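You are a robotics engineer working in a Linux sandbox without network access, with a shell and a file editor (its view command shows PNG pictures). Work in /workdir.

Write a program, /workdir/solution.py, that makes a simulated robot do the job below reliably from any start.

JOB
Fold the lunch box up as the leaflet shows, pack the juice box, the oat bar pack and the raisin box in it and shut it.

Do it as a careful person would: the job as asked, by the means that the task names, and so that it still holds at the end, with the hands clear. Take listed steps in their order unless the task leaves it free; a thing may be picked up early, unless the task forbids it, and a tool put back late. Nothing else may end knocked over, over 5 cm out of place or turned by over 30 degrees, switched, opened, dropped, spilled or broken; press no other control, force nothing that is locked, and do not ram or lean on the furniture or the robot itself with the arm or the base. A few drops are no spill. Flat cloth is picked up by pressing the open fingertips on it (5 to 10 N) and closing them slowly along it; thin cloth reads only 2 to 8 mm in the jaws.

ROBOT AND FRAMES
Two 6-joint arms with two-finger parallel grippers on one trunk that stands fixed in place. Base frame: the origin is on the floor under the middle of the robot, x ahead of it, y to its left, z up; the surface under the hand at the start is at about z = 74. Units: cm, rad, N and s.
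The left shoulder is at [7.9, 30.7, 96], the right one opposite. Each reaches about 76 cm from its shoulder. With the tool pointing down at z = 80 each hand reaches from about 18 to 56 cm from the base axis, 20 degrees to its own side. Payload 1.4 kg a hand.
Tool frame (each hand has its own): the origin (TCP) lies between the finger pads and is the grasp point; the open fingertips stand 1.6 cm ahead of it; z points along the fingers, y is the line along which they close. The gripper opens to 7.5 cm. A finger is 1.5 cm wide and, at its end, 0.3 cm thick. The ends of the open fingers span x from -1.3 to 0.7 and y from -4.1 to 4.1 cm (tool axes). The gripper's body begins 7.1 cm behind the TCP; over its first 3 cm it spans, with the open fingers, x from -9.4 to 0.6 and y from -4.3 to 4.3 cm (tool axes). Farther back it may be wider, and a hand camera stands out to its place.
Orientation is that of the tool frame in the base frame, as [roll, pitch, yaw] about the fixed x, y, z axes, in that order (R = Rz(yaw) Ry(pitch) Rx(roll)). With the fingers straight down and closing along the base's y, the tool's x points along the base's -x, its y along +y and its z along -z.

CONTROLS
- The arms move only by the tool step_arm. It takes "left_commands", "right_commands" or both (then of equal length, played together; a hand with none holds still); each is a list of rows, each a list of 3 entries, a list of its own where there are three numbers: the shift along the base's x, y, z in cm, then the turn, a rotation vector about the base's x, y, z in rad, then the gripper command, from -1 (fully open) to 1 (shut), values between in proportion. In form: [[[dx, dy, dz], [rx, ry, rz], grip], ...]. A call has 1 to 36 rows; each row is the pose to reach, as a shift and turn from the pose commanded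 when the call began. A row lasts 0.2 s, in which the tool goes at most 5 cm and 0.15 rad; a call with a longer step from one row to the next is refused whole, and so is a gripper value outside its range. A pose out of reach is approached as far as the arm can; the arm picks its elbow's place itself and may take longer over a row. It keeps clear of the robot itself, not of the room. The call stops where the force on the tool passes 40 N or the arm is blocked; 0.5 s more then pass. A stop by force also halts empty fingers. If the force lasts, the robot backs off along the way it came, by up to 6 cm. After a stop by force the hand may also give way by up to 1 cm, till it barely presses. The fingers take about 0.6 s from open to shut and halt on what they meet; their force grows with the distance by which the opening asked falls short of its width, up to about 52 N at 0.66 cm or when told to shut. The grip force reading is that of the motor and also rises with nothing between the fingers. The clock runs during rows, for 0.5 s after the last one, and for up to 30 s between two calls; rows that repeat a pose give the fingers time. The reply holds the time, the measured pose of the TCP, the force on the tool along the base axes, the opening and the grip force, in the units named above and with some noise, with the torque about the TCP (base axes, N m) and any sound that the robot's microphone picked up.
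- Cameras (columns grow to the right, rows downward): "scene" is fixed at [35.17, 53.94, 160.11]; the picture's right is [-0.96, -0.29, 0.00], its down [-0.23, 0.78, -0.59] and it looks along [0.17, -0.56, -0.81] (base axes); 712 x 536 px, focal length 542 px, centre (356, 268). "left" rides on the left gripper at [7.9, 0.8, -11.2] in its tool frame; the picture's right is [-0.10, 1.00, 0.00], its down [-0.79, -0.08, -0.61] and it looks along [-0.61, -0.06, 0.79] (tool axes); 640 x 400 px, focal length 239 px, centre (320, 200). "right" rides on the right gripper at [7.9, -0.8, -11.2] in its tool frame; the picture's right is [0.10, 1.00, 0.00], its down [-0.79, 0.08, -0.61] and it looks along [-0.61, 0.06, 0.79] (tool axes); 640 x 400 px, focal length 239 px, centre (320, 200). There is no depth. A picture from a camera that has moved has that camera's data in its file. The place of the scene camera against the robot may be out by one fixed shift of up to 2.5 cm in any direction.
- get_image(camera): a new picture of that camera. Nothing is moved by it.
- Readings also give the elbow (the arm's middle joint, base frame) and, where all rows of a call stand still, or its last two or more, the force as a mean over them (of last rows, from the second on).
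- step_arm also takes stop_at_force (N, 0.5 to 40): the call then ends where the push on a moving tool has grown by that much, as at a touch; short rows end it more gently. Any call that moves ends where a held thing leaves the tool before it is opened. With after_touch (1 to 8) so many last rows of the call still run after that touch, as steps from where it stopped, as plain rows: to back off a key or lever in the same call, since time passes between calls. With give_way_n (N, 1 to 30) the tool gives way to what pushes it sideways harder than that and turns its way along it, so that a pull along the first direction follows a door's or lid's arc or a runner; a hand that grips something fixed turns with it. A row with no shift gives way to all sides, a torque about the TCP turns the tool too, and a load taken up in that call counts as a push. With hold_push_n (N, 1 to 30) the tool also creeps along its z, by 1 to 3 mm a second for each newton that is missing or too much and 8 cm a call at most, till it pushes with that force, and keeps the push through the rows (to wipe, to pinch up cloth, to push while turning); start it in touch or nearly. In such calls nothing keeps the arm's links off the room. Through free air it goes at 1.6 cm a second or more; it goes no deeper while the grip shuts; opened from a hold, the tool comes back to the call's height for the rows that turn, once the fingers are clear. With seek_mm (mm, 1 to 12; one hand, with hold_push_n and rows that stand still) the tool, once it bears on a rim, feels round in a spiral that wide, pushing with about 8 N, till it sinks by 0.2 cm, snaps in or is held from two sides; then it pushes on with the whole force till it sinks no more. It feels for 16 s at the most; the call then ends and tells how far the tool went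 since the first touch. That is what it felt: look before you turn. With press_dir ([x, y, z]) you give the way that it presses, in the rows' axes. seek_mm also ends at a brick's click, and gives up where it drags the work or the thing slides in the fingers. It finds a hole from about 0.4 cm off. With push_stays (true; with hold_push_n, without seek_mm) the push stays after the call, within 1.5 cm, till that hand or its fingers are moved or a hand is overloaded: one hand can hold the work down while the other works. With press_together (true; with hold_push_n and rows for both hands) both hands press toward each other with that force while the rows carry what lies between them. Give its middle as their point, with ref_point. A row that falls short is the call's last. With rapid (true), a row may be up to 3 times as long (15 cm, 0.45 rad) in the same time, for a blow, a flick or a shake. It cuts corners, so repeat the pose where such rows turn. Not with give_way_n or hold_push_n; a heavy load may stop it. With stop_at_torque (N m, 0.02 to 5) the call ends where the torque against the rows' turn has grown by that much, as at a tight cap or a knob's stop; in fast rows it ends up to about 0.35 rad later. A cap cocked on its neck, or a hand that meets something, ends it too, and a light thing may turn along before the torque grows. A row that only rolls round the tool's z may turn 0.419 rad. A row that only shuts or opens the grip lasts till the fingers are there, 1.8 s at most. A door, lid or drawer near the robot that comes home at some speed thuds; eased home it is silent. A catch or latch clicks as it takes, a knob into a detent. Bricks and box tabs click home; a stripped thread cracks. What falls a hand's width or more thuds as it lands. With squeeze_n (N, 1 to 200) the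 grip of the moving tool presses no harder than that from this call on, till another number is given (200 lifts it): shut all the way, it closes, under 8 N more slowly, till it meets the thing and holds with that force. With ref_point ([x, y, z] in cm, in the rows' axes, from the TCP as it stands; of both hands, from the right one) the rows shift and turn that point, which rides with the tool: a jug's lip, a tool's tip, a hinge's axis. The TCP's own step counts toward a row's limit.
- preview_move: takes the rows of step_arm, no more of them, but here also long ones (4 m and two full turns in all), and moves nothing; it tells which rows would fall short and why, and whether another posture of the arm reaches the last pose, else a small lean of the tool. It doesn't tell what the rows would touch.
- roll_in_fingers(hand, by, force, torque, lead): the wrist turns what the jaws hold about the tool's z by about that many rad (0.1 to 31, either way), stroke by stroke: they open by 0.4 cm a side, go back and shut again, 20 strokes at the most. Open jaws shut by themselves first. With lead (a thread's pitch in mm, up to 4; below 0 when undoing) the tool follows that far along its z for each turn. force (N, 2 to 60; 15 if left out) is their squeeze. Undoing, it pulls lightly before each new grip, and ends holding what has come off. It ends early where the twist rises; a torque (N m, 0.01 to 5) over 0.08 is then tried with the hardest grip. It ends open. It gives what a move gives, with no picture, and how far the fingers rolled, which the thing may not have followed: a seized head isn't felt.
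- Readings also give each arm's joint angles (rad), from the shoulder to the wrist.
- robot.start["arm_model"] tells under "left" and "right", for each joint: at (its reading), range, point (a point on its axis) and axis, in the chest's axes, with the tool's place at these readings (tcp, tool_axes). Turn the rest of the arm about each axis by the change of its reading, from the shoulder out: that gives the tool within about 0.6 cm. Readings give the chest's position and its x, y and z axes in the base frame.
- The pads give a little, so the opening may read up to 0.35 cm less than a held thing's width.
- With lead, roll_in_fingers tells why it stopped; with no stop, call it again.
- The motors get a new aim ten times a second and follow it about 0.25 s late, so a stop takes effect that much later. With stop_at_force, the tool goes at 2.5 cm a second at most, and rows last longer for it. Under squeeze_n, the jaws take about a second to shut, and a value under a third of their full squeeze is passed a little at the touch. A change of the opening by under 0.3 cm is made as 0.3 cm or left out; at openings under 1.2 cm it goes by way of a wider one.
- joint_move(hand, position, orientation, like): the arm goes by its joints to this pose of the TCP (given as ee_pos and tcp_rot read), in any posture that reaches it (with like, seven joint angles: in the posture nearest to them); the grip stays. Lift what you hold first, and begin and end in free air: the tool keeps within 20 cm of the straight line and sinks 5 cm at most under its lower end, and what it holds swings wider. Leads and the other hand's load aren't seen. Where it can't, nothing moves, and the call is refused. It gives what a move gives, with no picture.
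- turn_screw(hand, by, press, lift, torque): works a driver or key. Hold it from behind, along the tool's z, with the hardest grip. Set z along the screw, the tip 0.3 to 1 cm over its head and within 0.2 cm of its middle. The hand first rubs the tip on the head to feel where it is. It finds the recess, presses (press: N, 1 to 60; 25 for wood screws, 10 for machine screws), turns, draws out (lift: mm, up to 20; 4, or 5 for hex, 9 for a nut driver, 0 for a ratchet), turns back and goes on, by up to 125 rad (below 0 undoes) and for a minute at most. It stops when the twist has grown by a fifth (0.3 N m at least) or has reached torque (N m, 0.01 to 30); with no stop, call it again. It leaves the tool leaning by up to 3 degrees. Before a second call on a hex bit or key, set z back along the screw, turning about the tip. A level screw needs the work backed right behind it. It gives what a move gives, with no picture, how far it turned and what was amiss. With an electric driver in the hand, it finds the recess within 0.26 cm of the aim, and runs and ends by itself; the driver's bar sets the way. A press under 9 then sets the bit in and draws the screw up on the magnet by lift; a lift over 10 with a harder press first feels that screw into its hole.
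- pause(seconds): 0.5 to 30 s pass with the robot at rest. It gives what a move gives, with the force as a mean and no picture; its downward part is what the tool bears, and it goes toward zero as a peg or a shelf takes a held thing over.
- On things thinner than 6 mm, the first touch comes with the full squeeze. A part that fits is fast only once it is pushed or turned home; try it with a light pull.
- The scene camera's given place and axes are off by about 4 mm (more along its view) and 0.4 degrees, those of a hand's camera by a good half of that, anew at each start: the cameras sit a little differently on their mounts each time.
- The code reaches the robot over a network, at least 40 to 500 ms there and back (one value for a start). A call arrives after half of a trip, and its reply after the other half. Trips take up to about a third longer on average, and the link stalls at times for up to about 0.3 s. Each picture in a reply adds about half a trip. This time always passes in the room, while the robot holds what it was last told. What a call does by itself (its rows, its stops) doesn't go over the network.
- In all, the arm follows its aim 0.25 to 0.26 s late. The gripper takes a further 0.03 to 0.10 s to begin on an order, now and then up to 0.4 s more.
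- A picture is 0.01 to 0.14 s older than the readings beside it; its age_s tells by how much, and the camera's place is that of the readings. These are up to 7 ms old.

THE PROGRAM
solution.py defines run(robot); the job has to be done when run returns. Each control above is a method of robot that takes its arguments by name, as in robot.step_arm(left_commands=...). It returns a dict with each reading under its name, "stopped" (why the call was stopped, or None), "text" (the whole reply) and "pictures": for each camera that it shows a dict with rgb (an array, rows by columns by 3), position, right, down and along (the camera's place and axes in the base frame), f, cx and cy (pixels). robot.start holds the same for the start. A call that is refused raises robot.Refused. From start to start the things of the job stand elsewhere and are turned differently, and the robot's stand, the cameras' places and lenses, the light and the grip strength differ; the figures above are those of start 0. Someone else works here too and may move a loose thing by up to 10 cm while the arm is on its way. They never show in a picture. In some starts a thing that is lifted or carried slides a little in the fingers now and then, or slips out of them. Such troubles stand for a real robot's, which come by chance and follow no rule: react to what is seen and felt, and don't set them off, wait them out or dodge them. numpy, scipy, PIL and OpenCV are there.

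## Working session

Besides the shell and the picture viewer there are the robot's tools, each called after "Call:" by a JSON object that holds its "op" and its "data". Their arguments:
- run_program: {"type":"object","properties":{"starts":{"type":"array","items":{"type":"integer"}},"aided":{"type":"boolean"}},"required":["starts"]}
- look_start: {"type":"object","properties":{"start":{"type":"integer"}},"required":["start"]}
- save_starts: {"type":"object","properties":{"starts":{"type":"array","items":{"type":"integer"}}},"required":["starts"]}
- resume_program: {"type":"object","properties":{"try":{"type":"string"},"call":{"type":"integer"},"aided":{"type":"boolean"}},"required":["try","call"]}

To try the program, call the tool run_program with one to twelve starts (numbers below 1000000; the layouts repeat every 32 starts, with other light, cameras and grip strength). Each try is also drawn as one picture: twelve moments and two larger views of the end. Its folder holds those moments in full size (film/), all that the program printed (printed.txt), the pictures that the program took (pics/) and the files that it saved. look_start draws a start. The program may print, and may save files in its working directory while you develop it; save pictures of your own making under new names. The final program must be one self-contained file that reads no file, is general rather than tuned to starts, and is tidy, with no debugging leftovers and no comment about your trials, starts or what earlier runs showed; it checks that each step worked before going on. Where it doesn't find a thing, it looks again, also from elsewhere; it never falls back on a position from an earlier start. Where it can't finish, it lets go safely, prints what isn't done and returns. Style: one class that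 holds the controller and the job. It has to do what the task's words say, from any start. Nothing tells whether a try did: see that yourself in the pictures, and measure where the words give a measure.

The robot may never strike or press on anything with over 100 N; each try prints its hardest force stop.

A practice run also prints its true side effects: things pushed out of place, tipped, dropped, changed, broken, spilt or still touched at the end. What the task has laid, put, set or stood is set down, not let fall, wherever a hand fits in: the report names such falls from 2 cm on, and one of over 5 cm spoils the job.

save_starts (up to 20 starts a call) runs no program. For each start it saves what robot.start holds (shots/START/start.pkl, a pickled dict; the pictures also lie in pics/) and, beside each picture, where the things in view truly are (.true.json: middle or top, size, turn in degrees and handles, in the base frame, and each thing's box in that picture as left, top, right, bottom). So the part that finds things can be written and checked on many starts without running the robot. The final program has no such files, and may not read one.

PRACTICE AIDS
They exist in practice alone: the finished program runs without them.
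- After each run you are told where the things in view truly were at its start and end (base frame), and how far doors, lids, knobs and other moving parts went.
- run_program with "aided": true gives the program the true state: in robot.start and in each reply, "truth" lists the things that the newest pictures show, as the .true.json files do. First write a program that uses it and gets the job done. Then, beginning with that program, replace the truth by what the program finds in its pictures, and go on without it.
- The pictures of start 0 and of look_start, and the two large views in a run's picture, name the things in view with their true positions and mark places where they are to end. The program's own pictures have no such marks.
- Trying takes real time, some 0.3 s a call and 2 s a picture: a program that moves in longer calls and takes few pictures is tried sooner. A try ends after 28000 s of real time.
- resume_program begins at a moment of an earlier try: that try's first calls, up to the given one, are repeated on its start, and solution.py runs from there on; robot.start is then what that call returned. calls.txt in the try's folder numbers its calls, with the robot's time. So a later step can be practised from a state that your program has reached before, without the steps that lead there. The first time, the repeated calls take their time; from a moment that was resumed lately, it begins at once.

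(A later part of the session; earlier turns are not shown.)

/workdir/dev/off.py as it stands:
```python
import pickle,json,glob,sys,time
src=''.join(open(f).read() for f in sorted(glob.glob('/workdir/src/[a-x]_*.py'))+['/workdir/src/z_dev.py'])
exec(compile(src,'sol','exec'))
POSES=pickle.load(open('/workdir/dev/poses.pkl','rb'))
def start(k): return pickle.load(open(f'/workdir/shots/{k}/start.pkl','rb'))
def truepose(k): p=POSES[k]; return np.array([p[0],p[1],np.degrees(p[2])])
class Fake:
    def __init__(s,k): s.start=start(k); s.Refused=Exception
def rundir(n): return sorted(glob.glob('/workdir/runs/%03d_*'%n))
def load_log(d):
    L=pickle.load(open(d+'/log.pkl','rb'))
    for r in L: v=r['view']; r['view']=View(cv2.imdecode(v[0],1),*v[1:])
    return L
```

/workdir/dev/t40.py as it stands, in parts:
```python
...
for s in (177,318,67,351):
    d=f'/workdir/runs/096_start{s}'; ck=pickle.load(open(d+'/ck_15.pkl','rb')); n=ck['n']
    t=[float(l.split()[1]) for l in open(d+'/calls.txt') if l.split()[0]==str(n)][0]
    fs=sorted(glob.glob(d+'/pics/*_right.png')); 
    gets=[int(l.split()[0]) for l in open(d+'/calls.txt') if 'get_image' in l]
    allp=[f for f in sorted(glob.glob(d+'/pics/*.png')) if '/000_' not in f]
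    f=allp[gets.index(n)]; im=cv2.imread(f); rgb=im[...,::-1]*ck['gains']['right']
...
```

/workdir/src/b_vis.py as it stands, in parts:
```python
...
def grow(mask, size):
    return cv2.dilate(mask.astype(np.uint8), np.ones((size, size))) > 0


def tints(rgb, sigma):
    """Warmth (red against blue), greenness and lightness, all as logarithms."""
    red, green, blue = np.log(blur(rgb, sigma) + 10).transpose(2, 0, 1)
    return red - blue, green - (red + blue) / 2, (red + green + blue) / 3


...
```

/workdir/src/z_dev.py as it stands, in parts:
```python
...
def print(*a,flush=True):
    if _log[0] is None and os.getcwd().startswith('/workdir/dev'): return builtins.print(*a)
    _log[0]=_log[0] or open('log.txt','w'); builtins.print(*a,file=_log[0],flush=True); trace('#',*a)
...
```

```bash
cd /workdir; for s in 142 318 351; do echo "-- $s"; sed -n '/== 13/,/== 16/p' runs/096_start$s/log.txt | grep -B3 -A6 -E "Trouble" | cut -c1-170;  grep -B1 -A3 "left the tool" runs/096_start$s/trace.txt | grep -v "^#" | cut -c1-200 | head -30; done; grep -l "left the tool" runs/09*/log.txt; grep -h "Trouble with p" runs/09*/log.txt | cut -c1-150
```

```text
-- 142
 sight 377 r [ 37.8 -36.1  89.7] miss 0.18 (38.2 -35.5 75.0 yaw 90.0 t0)
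 sight 379 r [ 37.5 -36.   90.1] miss 0.17 (38.2 -35.5 75.0 yaw 90.0 t0)
   ! 382 {'stopped': 'stopped in row 6 (right hand): the held thing left the tool; the commanded pose is now the measured one'}
Trouble with packing the raisin box: stopped in row 6 (right hand): the held thing left the tool; the commanded pose is now the measured one
 decide 393 True [40.1 -0.1  0.8] (40.4 0.2 1.0) 
 sight 395 r [ 38.  -36.1  86.4] miss 0.19 (38.2 -35.7 75.0 yaw 85.0 t0)
 sight 397 r [ 37.9 -36.3  85.5] miss 0.18 (38.2 -35.7 75.0 yaw 85.0 t0)
 sight 399 r [ 37.5 -36.3  85.4] miss 0.16 (38.2 -35.7 75.0 yaw 85.0 t0)
 look 403 r 148/183 box [40.  -0.1  0.8] (40.4 0.2 1.0 t0) 
 sight 407 r [35.5  0.  89.1] miss 0.30 (35.7 -0.5 75.2 yaw 90.0 t0)
chest axes: [[1.0, 0.0, 0.0], [0.0, 1.0, 0.0], [0.0, 0.0, 1.0]]
stopped in row 6 (right hand): the held thing left the tool; the commanded pose is now the measured one
382 1068 stow r 22 aim [ -1.5 -33.2   8.5] push [0. 0. 0.] err [0. 0. 0.] F [-2.8, 0.5, -1.0] w 2.21
383 1070 set_down r 8 aim [ -8.8 -29.8   4.7] push [0. 0. 0.] err [ 0.1 -0.   0.1] F [-0.2, -1.1, 0.7] w 0.0
384 1073 set_down r 11 aim [ -8.8 -29.8   0.5] push [0. 0. 0.] err [ 0. -0.  0.] F [-0.1, -0.3, 0.5] w 0.0
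385 1074 retreat l 2 aim [-12.8  42.1  19.9] push [0. 0. 0.] err [-0.  0.  0.] F [0.4, -0.6, 0.7] w 7.47
-- 318
 sight 373 o [ 38.1 -29.9  90. ] miss 0.29 (38.5 -29.0 74.9 yaw -90.0 t0)
 sight 375 o [ 38.  -30.1  90.5] miss 0.25 (38.5 -29.0 74.9 yaw -90.0 t0)
   ! 378 {'stopped': 'stopped in row 13 (right hand): the held thing left the tool; the commanded pose is now the measured one'}
Trouble with packing the oat bar pack: stopped in row 13 (right hand): the held thing left the tool; the commanded pose is now the measured one
 decide 389 True [39.9  0.2 -0.9] (40.0 0.9 -1.0) 
 sight 391 o [ 37.7 -18.2  86.6] miss 0.51 (38.3 -17.2 74.9 yaw -94.0 t0)
 sight 393 o [ 37.9 -18.   90.1] miss 0.53 (38.3 -17.2 74.9 yaw -94.0 t0)
 sight 395 o [ 38.  -18.1  86.9] miss 0.25 (38.3 -17.2 74.9 yaw -94.0 t0)
 look 399 r 127/178 box [39.9  0.2 -0.8] (40.0 0.9 -1.0 t0) 
 sight 403 o [ 41.3  -0.7 -15.5] miss 2.28 (40.3 1.2 75.1 yaw -93.0 t0)
chest axes: [[1.0, 0.0, 0.0], [0.0, 1.0, 0.0], [0.0, 0.0, 1.0]]
stopped in row 13 (right hand): the held thing left the tool; the commanded pose is now the measured one
378 1156 stow r 20 aim [ -1.2 -10.4   8.5] push [0. 0. 0.] err [0. 0. 0.] F [0.0, -0.7, -0.1] w 1.21
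379 1159 set_down r 12 aim [ -0.7 -29.9   4.7] push [0. 0. 0.] err [-0.1 -0.3 -0.1] F [0.9, -0.2, 1.2] w 0.0
380 1162 set_down r 11 aim [ -0.7 -29.9   0.5] push [0. 0. 0.] err [-0.1 -0.1 -0. ] F [0.2, -0.1, 0.1] w 0.0
381 1163 retreat l 2 aim [-13.2  42.1  20.1] push [0. 0. 0.] err [-0. -0. -0.] F [0.2, 0.2, 0.7] w 7.5
-- 351
 sight 343 j [ 51.7 -30.2  89.9] miss 0.15 (51.6 -29.5 75.5 yaw -90.0 t0)
 sight 345 j [ 51.5 -30.2  90.4] miss 0.16 (51.6 -29.5 75.5 yaw -90.0 t0)
   ! 348 {'stopped': 'stopped in row 6 (right hand): the held thing left the tool; the commanded pose is now the measured one'}
Trouble with packing the juice box: stopped in row 6 (right hand): the held thing left the tool; the commanded pose is now the measured one
 decide 359 True [38.8  0.2  0.2] (38.7 0.8 0.0) Ef+=94(89.6)
 sight 361 j [ 50.8 -30.2  91.9] miss 0.17 (50.8 -29.7 75.5 yaw -88.0 t0)
 sight 363 j [ 50.6 -30.4  92.1] miss 0.14 (50.8 -29.7 75.5 yaw -88.0 t0)
 look 367 r 164/212 box [38.8  0.2  0.2] (38.7 0.8 0.0 t0) Ef+=94(90)
 sight 371 j [42.8  1.  90.5] miss 0.33 (42.7 0.5 75.7 yaw -89.0 t0)
== 14 packing the oat bar pack call 371 t 1202 real 2080 cpu 139
chest axes: [[1.0, 0.0, 0.0], [0.0, 1.0, 0.0], [0.0, 0.0, 1.0]]
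stopped in row 6 (right hand): the held thing left the tool; the commanded pose is now the measured one
348 1134 stow r 20 aim [ 11.5 -26.5   9.3] push [0. 0. 0.] err [0. 0. 0.] F [-2.8, 0.0, -1.9] w 1.33
349 1136 set_down r 6 aim [ 13.3 -30.2   5.3] push [0. 0. 0.] err [0.2 0.2 0.1] F [0.8, 0.3, 1.2] w 0.0
350 1139 set_down r 9 aim [ 13.3 -30.2   1.1] push [0. 0. 0.] err [0.1 0.1 1.6] F [0.6, 0.7, 7.7] w 0.0
351 1140 retreat l 2 aim [-12.4  41.9  20. ] push [0. 0. 0.] err [ 0.  0. -0.] F [-0.8, 0.0, 0.6] w 7.5
runs/091_start19/log.txt
runs/091_start30/log.txt
runs/091_start9/log.txt
runs/096_start142/log.txt
runs/096_start318/log.txt
runs/096_start351/log.txt
runs/096_start357/log.txt
runs/096_start396/log.txt
Trouble with putting the oat bar pack aside: the oat bar pack is not in the jaws
Trouble with putting the oat bar pack aside: stopped in row 6 (right hand): the held thing left the tool; the commanded pose is now the measured one
Trouble with packing the raisin box: stopped in row 6 (right hand): the held thing left the tool; the commanded pose is now the measured one
Trouble with putting the raisin box aside: the raisin box is not in the jaws
Trouble with putting the oat bar pack aside: the oat bar pack is not in the jaws
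Trouble with packing the oat bar pack: stopped in row 13 (right hand): the held thing left the tool; the commanded pose is now the measured one
Trouble with packing the juice box: stopped in row 6 (right hand): the held thing left the tool; the commanded pose is now the measured one
Trouble with putting the juice box aside: the juice box is not in the jaws
```

```bash
cd /workdir/dev; cat > t41.py <<'E'
from off import *
import matplotlib; matplotlib.use('Agg'); import matplotlib.pyplot as plt
S=(177,318,67,351,106,142,211,247,281,357,396)
fig,ax=plt.subplots(4,6,figsize=(20,11)); ax=ax.ravel()
for i,s in enumerate(S):
    d=f'/workdir/runs/096_start{s}'; ck=pickle.load(open(d+'/ck_15.pkl','rb')); n=ck['n']
    gets=[int(l.split()[0]) for l in open(d+'/calls.txt') if 'get_image' in l]
    allp=[f for f in sorted(glob.glob(d+'/pics/*.png')) if '/000_' not in f]
    f=allp[gets.index(n)]; im=cv2.imread(f); rgb=im[...,::-1]*ck['gains']['right']
    w,g,l=tints(rgb,.9); m=(w>.45)
    ax[2*i].scatter(w[m][::5],g[m][::5],s=.3,c=np.exp(l[m][::5]),vmin=20,vmax=160); ax[2*i].set_xlim(.4,1.7); ax[2*i].set_ylim(-.1,.6); ax[2*i].plot([.74,.74,1.7],[.6,.16,.16],'r'); ax[2*i+1].imshow(np.clip(rgb[:330,120:520]/255,0,1)); ax[2*i+1].axis('off')
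plt.tight_layout(); plt.savefig('v.png',dpi=75)
E
python3 t41.py
```

```text
Traceback (most recent call last):
  File "/workdir/dev/t41.py", line 2, in <module>
    import matplotlib; matplotlib.use('Agg'); import matplotlib.pyplot as plt
    ^^^^^^^^^^^^^^^^^
ModuleNotFoundError: No module named 'matplotlib'
```

```bash
cd /workdir/dev; cat > t41.py <<'E'
from off import *
S=(177,318,67,351,106,142,211,247,281,357,396,396)
tiles=[]
for i,s in enumerate(S):
    d=f'/workdir/runs/096_start{s}'; ck=pickle.load(open(d+'/ck_15.pkl','rb')); n=ck['n']
    gets=[int(l.split()[0]) for l in open(d+'/calls.txt') if 'get_image' in l]
    allp=[f for f in sorted(glob.glob(d+'/pics/*.png')) if '/000_' not in f]
    f=allp[gets.index(n)]; im=cv2.imread(f); rgb=im[...,::-1]*ck['gains']['right']
    w,g,l=tints(rgb,.9); m=(w>.4)
    H=np.histogram2d(g[m],w[m],bins=(240,240),range=((-.1,.6),(.4,1.8)))[0][::-1]
    H=cv2.applyColorMap(np.uint8(np.clip(np.log1p(H*3)*60,0,255)),cv2.COLORMAP_INFERNO)
    x=int((.74-.4)/1.4*240); y=240-int((.16+.1)/.7*240); cv2.line(H,(x,0),(x,y),(0,255,0)); cv2.line(H,(x,y),(240,y),(0,255,0))
    tiles.append(np.hstack([H,cv2.resize(np.uint8(np.clip(rgb[:330,150:490,::-1],0,255)),(240,240))]))
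cv2.imwrite('v.png',np.vstack([np.hstack(tiles[k:k+3]) for k in range(0,12,3)]))
E
python3 t41.py
```

```text
(no output)
```

View /workdir/dev/v.png

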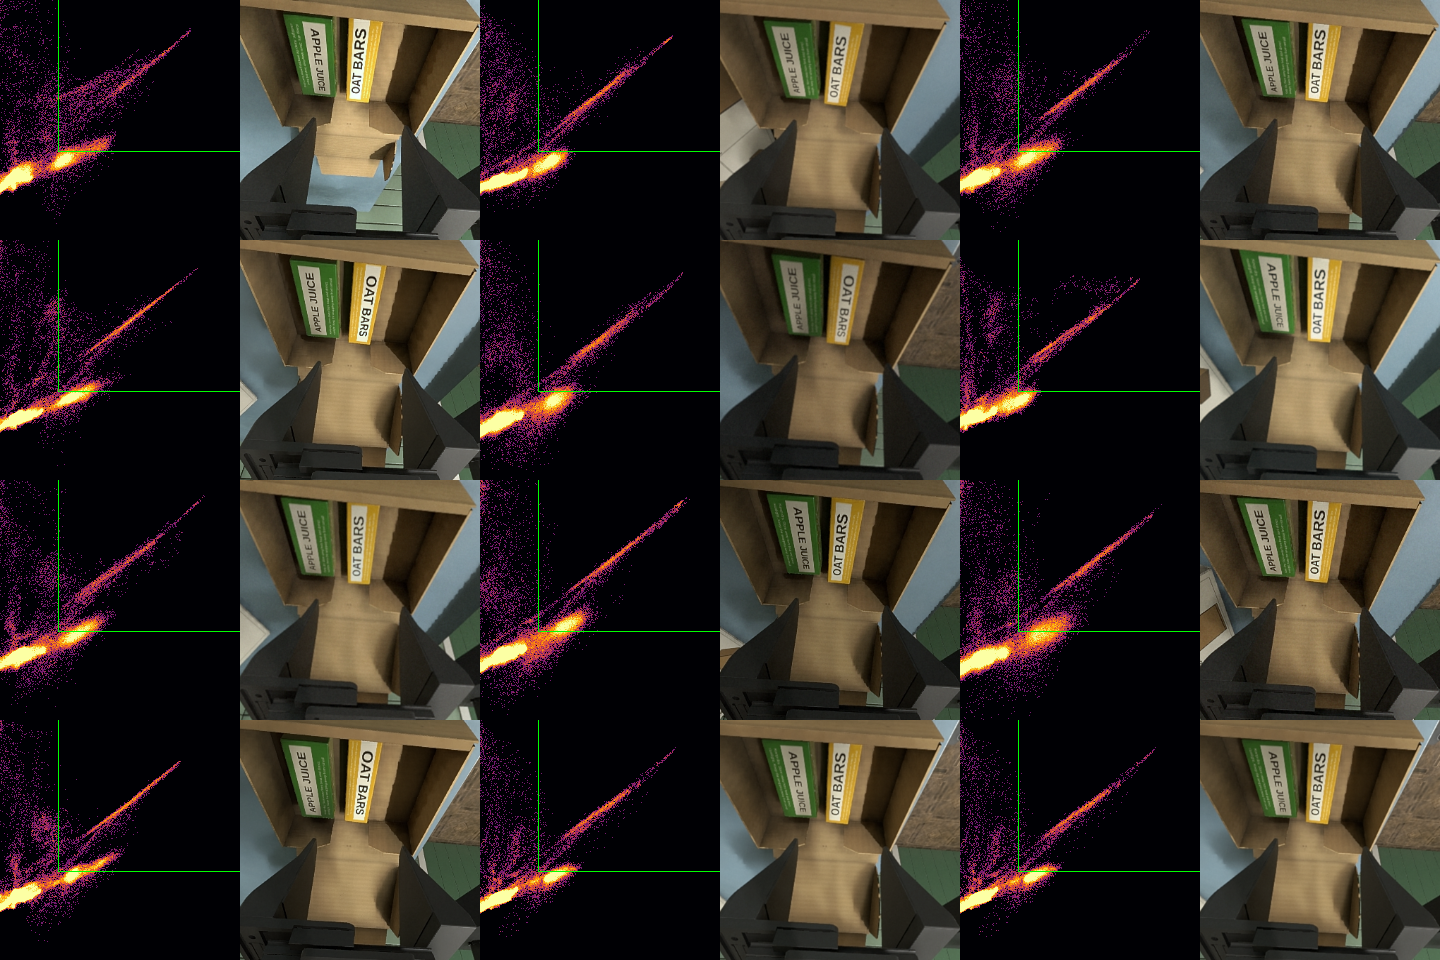

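```bash
cd /workdir/dev; cat > t42.py <<'E'
from off import *
S=(177,318,67,351,106,142,211,247,281,357,396)
for i,s in enumerate(S):
    d=f'/workdir/runs/096_start{s}'; ck=pickle.load(open(d+'/ck_15.pkl','rb')); n=ck['n']
    gets=[int(l.split()[0]) for l in open(d+'/calls.txt') if 'get_image' in l]
    allp=[f for f in sorted(glob.glob(d+'/pics/*.png')) if '/000_' not in f]
    f=allp[gets.index(n)]; im=cv2.imread(f); rgb=im[...,::-1]*ck['gains']['right']
    w,g,l=tints(rgb,.9); L=np.exp(l); m=(w>.74)&(g>.16); oat=m&(g>.28*w)&(w>.9); oat=~grow(~oat,3); card=m&~grow(oat,15)
    op=lambda m:grow(~grow(~m,2),2)
    print(s,oat.sum(),np.percentile(L[oat],[1,5,50,95]),'card',card.sum(),np.percentile(L[card],[50,95,99,99.9]),'left',[op(card&c).sum() for c in (card,g>.25*w,L>60,L>70,(g>.25*w)&(L>50))],'table',np.median(L[(w<-.1)]))
E
python3 t42.py
```

```text
177 1035 [ 53.8 101.5 138.2 166.7] card 1788 [ 39.3  65.8 178.9 183.9] left [np.int64(1461), np.int64(103), np.int64(37), np.int64(37), np.int64(37)] table 141.52597
318 1339 [ 33.4  56.  116.8 142.9] card 305 [ 28.9 107.6 136.4 148.1] left [np.int64(203), np.int64(58), np.int64(41), np.int64(41), np.int64(30)] table 141.5509
67 1387 [ 37.2  62.  131.8 160.5] card 2009 [ 36.6  56.6  64.3 162. ] left [np.int64(1617), np.int64(62), np.int64(16), np.int64(16), np.int64(12)] table 115.409706
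351 1527 [ 32.3  64.3 134.2 159.4] card 1977 [ 34.7  53.8  66.  122.6] left [np.int64(1598), np.int64(146), np.int64(0), np.int64(0), np.int64(0)] table 113.678856
106 498 [ 37.8  48.5  71.5 106.9] card 814 [ 34.2 119.3 131.4 135.7] left [np.int64(642), np.int64(262), np.int64(318), np.int64(310), np.int64(252)] table 98.87715
142 1103 [ 35.5  44.1 132.6 160.5] card 234 [ 31.5 144.8 169.2 174.4] left [np.int64(127), np.int64(23), np.int64(15), np.int64(15), np.int64(15)] table 96.482086
211 1273 [ 32.   54.6 117.9 143.8] card 3152 [ 36.   49.8 108.3 144.3] left [np.int64(2808), np.int64(80), np.int64(50), np.int64(50), np.int64(38)] table 108.86861
247 1710 [ 59.8  74.8 103.6 125.9] card 6303 [34.  43.  48.8 66.4] left [np.int64(6064), np.int64(16), np.int64(8), np.int64(6), np.int64(6)] table 87.070274
281 1487 [ 89.5  97.9 124.1 147.2] card 3665 [ 37.   51.9  56.3 112.4] left [np.int64(3270), np.int64(86), np.int64(8), np.int64(8), np.int64(6)] table 143.29457
357 1517 [ 73.4  99.6 128.2 148. ] card 2942 [ 36.   55.7  65.4 149.2] left [np.int64(2515), np.int64(49), np.int64(12), np.int64(12), np.int64(9)] table 112.08022
396 1361 [ 41.7  75.3 125.8 156.8] card 1061 [ 34.3  46.  108.3 153.1] left [np.int64(814), np.int64(24), np.int64(15), np.int64(15), np.int64(12)] table 131.82025
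```

```bash
cd /workdir; for s in 67 106 142 177 211 247 281 318 351 357 396; do grep -E "shut_lid l" runs/096_start$s/trace.txt | cut -c1-140 | tail -1; done; grep -n "pack_aim\|\.place\|block(\|Sighting" src/*.py | grep -v f_pack | cut -c1-170
```

```text
475 1388 shut_lid l 10 aim [-1.  -3.3  6.6] push [ 0. -0. -7.] err [-0.2  1.1 -0.7] F [-2.6, 3.7, 6.6] w 0.0
427 1234 shut_lid l 10 aim [-1.  -3.3  6.6] push [-0. -0. -7.] err [-0.3  1.2 -0.8] F [1.1, -0.4, 5.7] w 0.0
422 1176 shut_lid l 10 aim [-1.  -3.3  6.6] push [-0. -0. -7.] err [-0.3  1.2 -0.7] F [-4.3, 2.6, 6.6] w 0.0
408 1169 shut_lid l 10 aim [-1.  -3.3  6.6] push [-0. -0. -7.] err [-0.3  1.5 -2.2] F [2.5, -3.2, 0.1] w 0.0
459 1458 shut_lid l 10 aim [-1.  -3.3  6.6] push [-0. -0. -7.] err [-0.2  1.2 -0.4] F [1.5, -0.2, 8.0] w 0.0
452 1417 shut_lid l 10 aim [-1.  -3.3  6.6] push [-0. -0. -7.] err [-0.2  1.  -0.7] F [1.8, 1.2, 7.3] w 0.0
415 1352 shut_lid l 10 aim [-1.  -3.3  6.6] push [-0. -0. -7.] err [-0.   1.1 -0.6] F [0.0, 2.3, 6.9] w 0.0
430 1311 shut_lid l 10 aim [-1.  -3.3  6.6] push [-0. -0. -7.] err [-0.2  1.1 -0.6] F [-4.6, 4.0, 6.1] w 0.0
404 1312 shut_lid l 10 aim [-1.  -3.3  6.6] push [ 0. -0. -7.] err [-0.3  1.  -0.7] F [1.0, 2.0, 5.7] w 0.0
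426 1185 shut_lid l 10 aim [-1.  -3.3  6.6] push [-0. -0. -7.] err [-0.1  1.3 -0.4] F [-1.2, 2.7, 8.7] w 0.0
455 1260 shut_lid l 10 aim [-1.  -3.3  6.6] push [-0. -0. -7.] err [-0.2  1.2 -0.5] F [-0.4, 1.8, 7.4] w 0.0
src/a_geom.py:329:def block(pack, place, steps=2):
src/b_vis.py:149:Sighting = namedtuple("Sighting", "place miss")
src/b_vis.py:171:        return scale * ((project(view, block(pack, place)) @ directions).max(0) - reach)
src/b_vis.py:174:    return Sighting(fit.x, np.sqrt(np.mean(fit.fun**2)))
src/d_job.py:78:            if sighting and sighting.miss < self.packs.get(pack, Sighting(None, 3)).miss:
src/d_job.py:85:        things = [block(pack, place, 6) for pack, (place, _) in self.packs.items()] + [self.outline()]
src/e_fold.py:230:        self.bring(fold.place, self.swing(fold.panel, fold.catch_at, fold.length + 3.5, 0))
src/z_dev.py:34:            d=pickle.load(open(resume,'rb')); spy.n=d.pop('n'); spy.T=d.pop('T'); s.gains={c:np.float32([.96,1,1.04]) for c in('scene',*HANDS)}; s.holds_t
src/z_dev.py:50:        super().draw_bounds(); print(' edge',s.edge,'end',s.right_end,'foot',s.foot[30:110:8],{p.name[0]:(g.place.round(),round(g.miss,1)) for p,g in s.pa
src/z_dev.py:95:        print(' sight',s.robot.n,pack.name[0],g and '%s miss %.2f'%(g.place,g.miss),t and '(%s %s %s yaw %s t%s)'%(*t['centre'],t['yaw'],t['tilt'])); retu
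```

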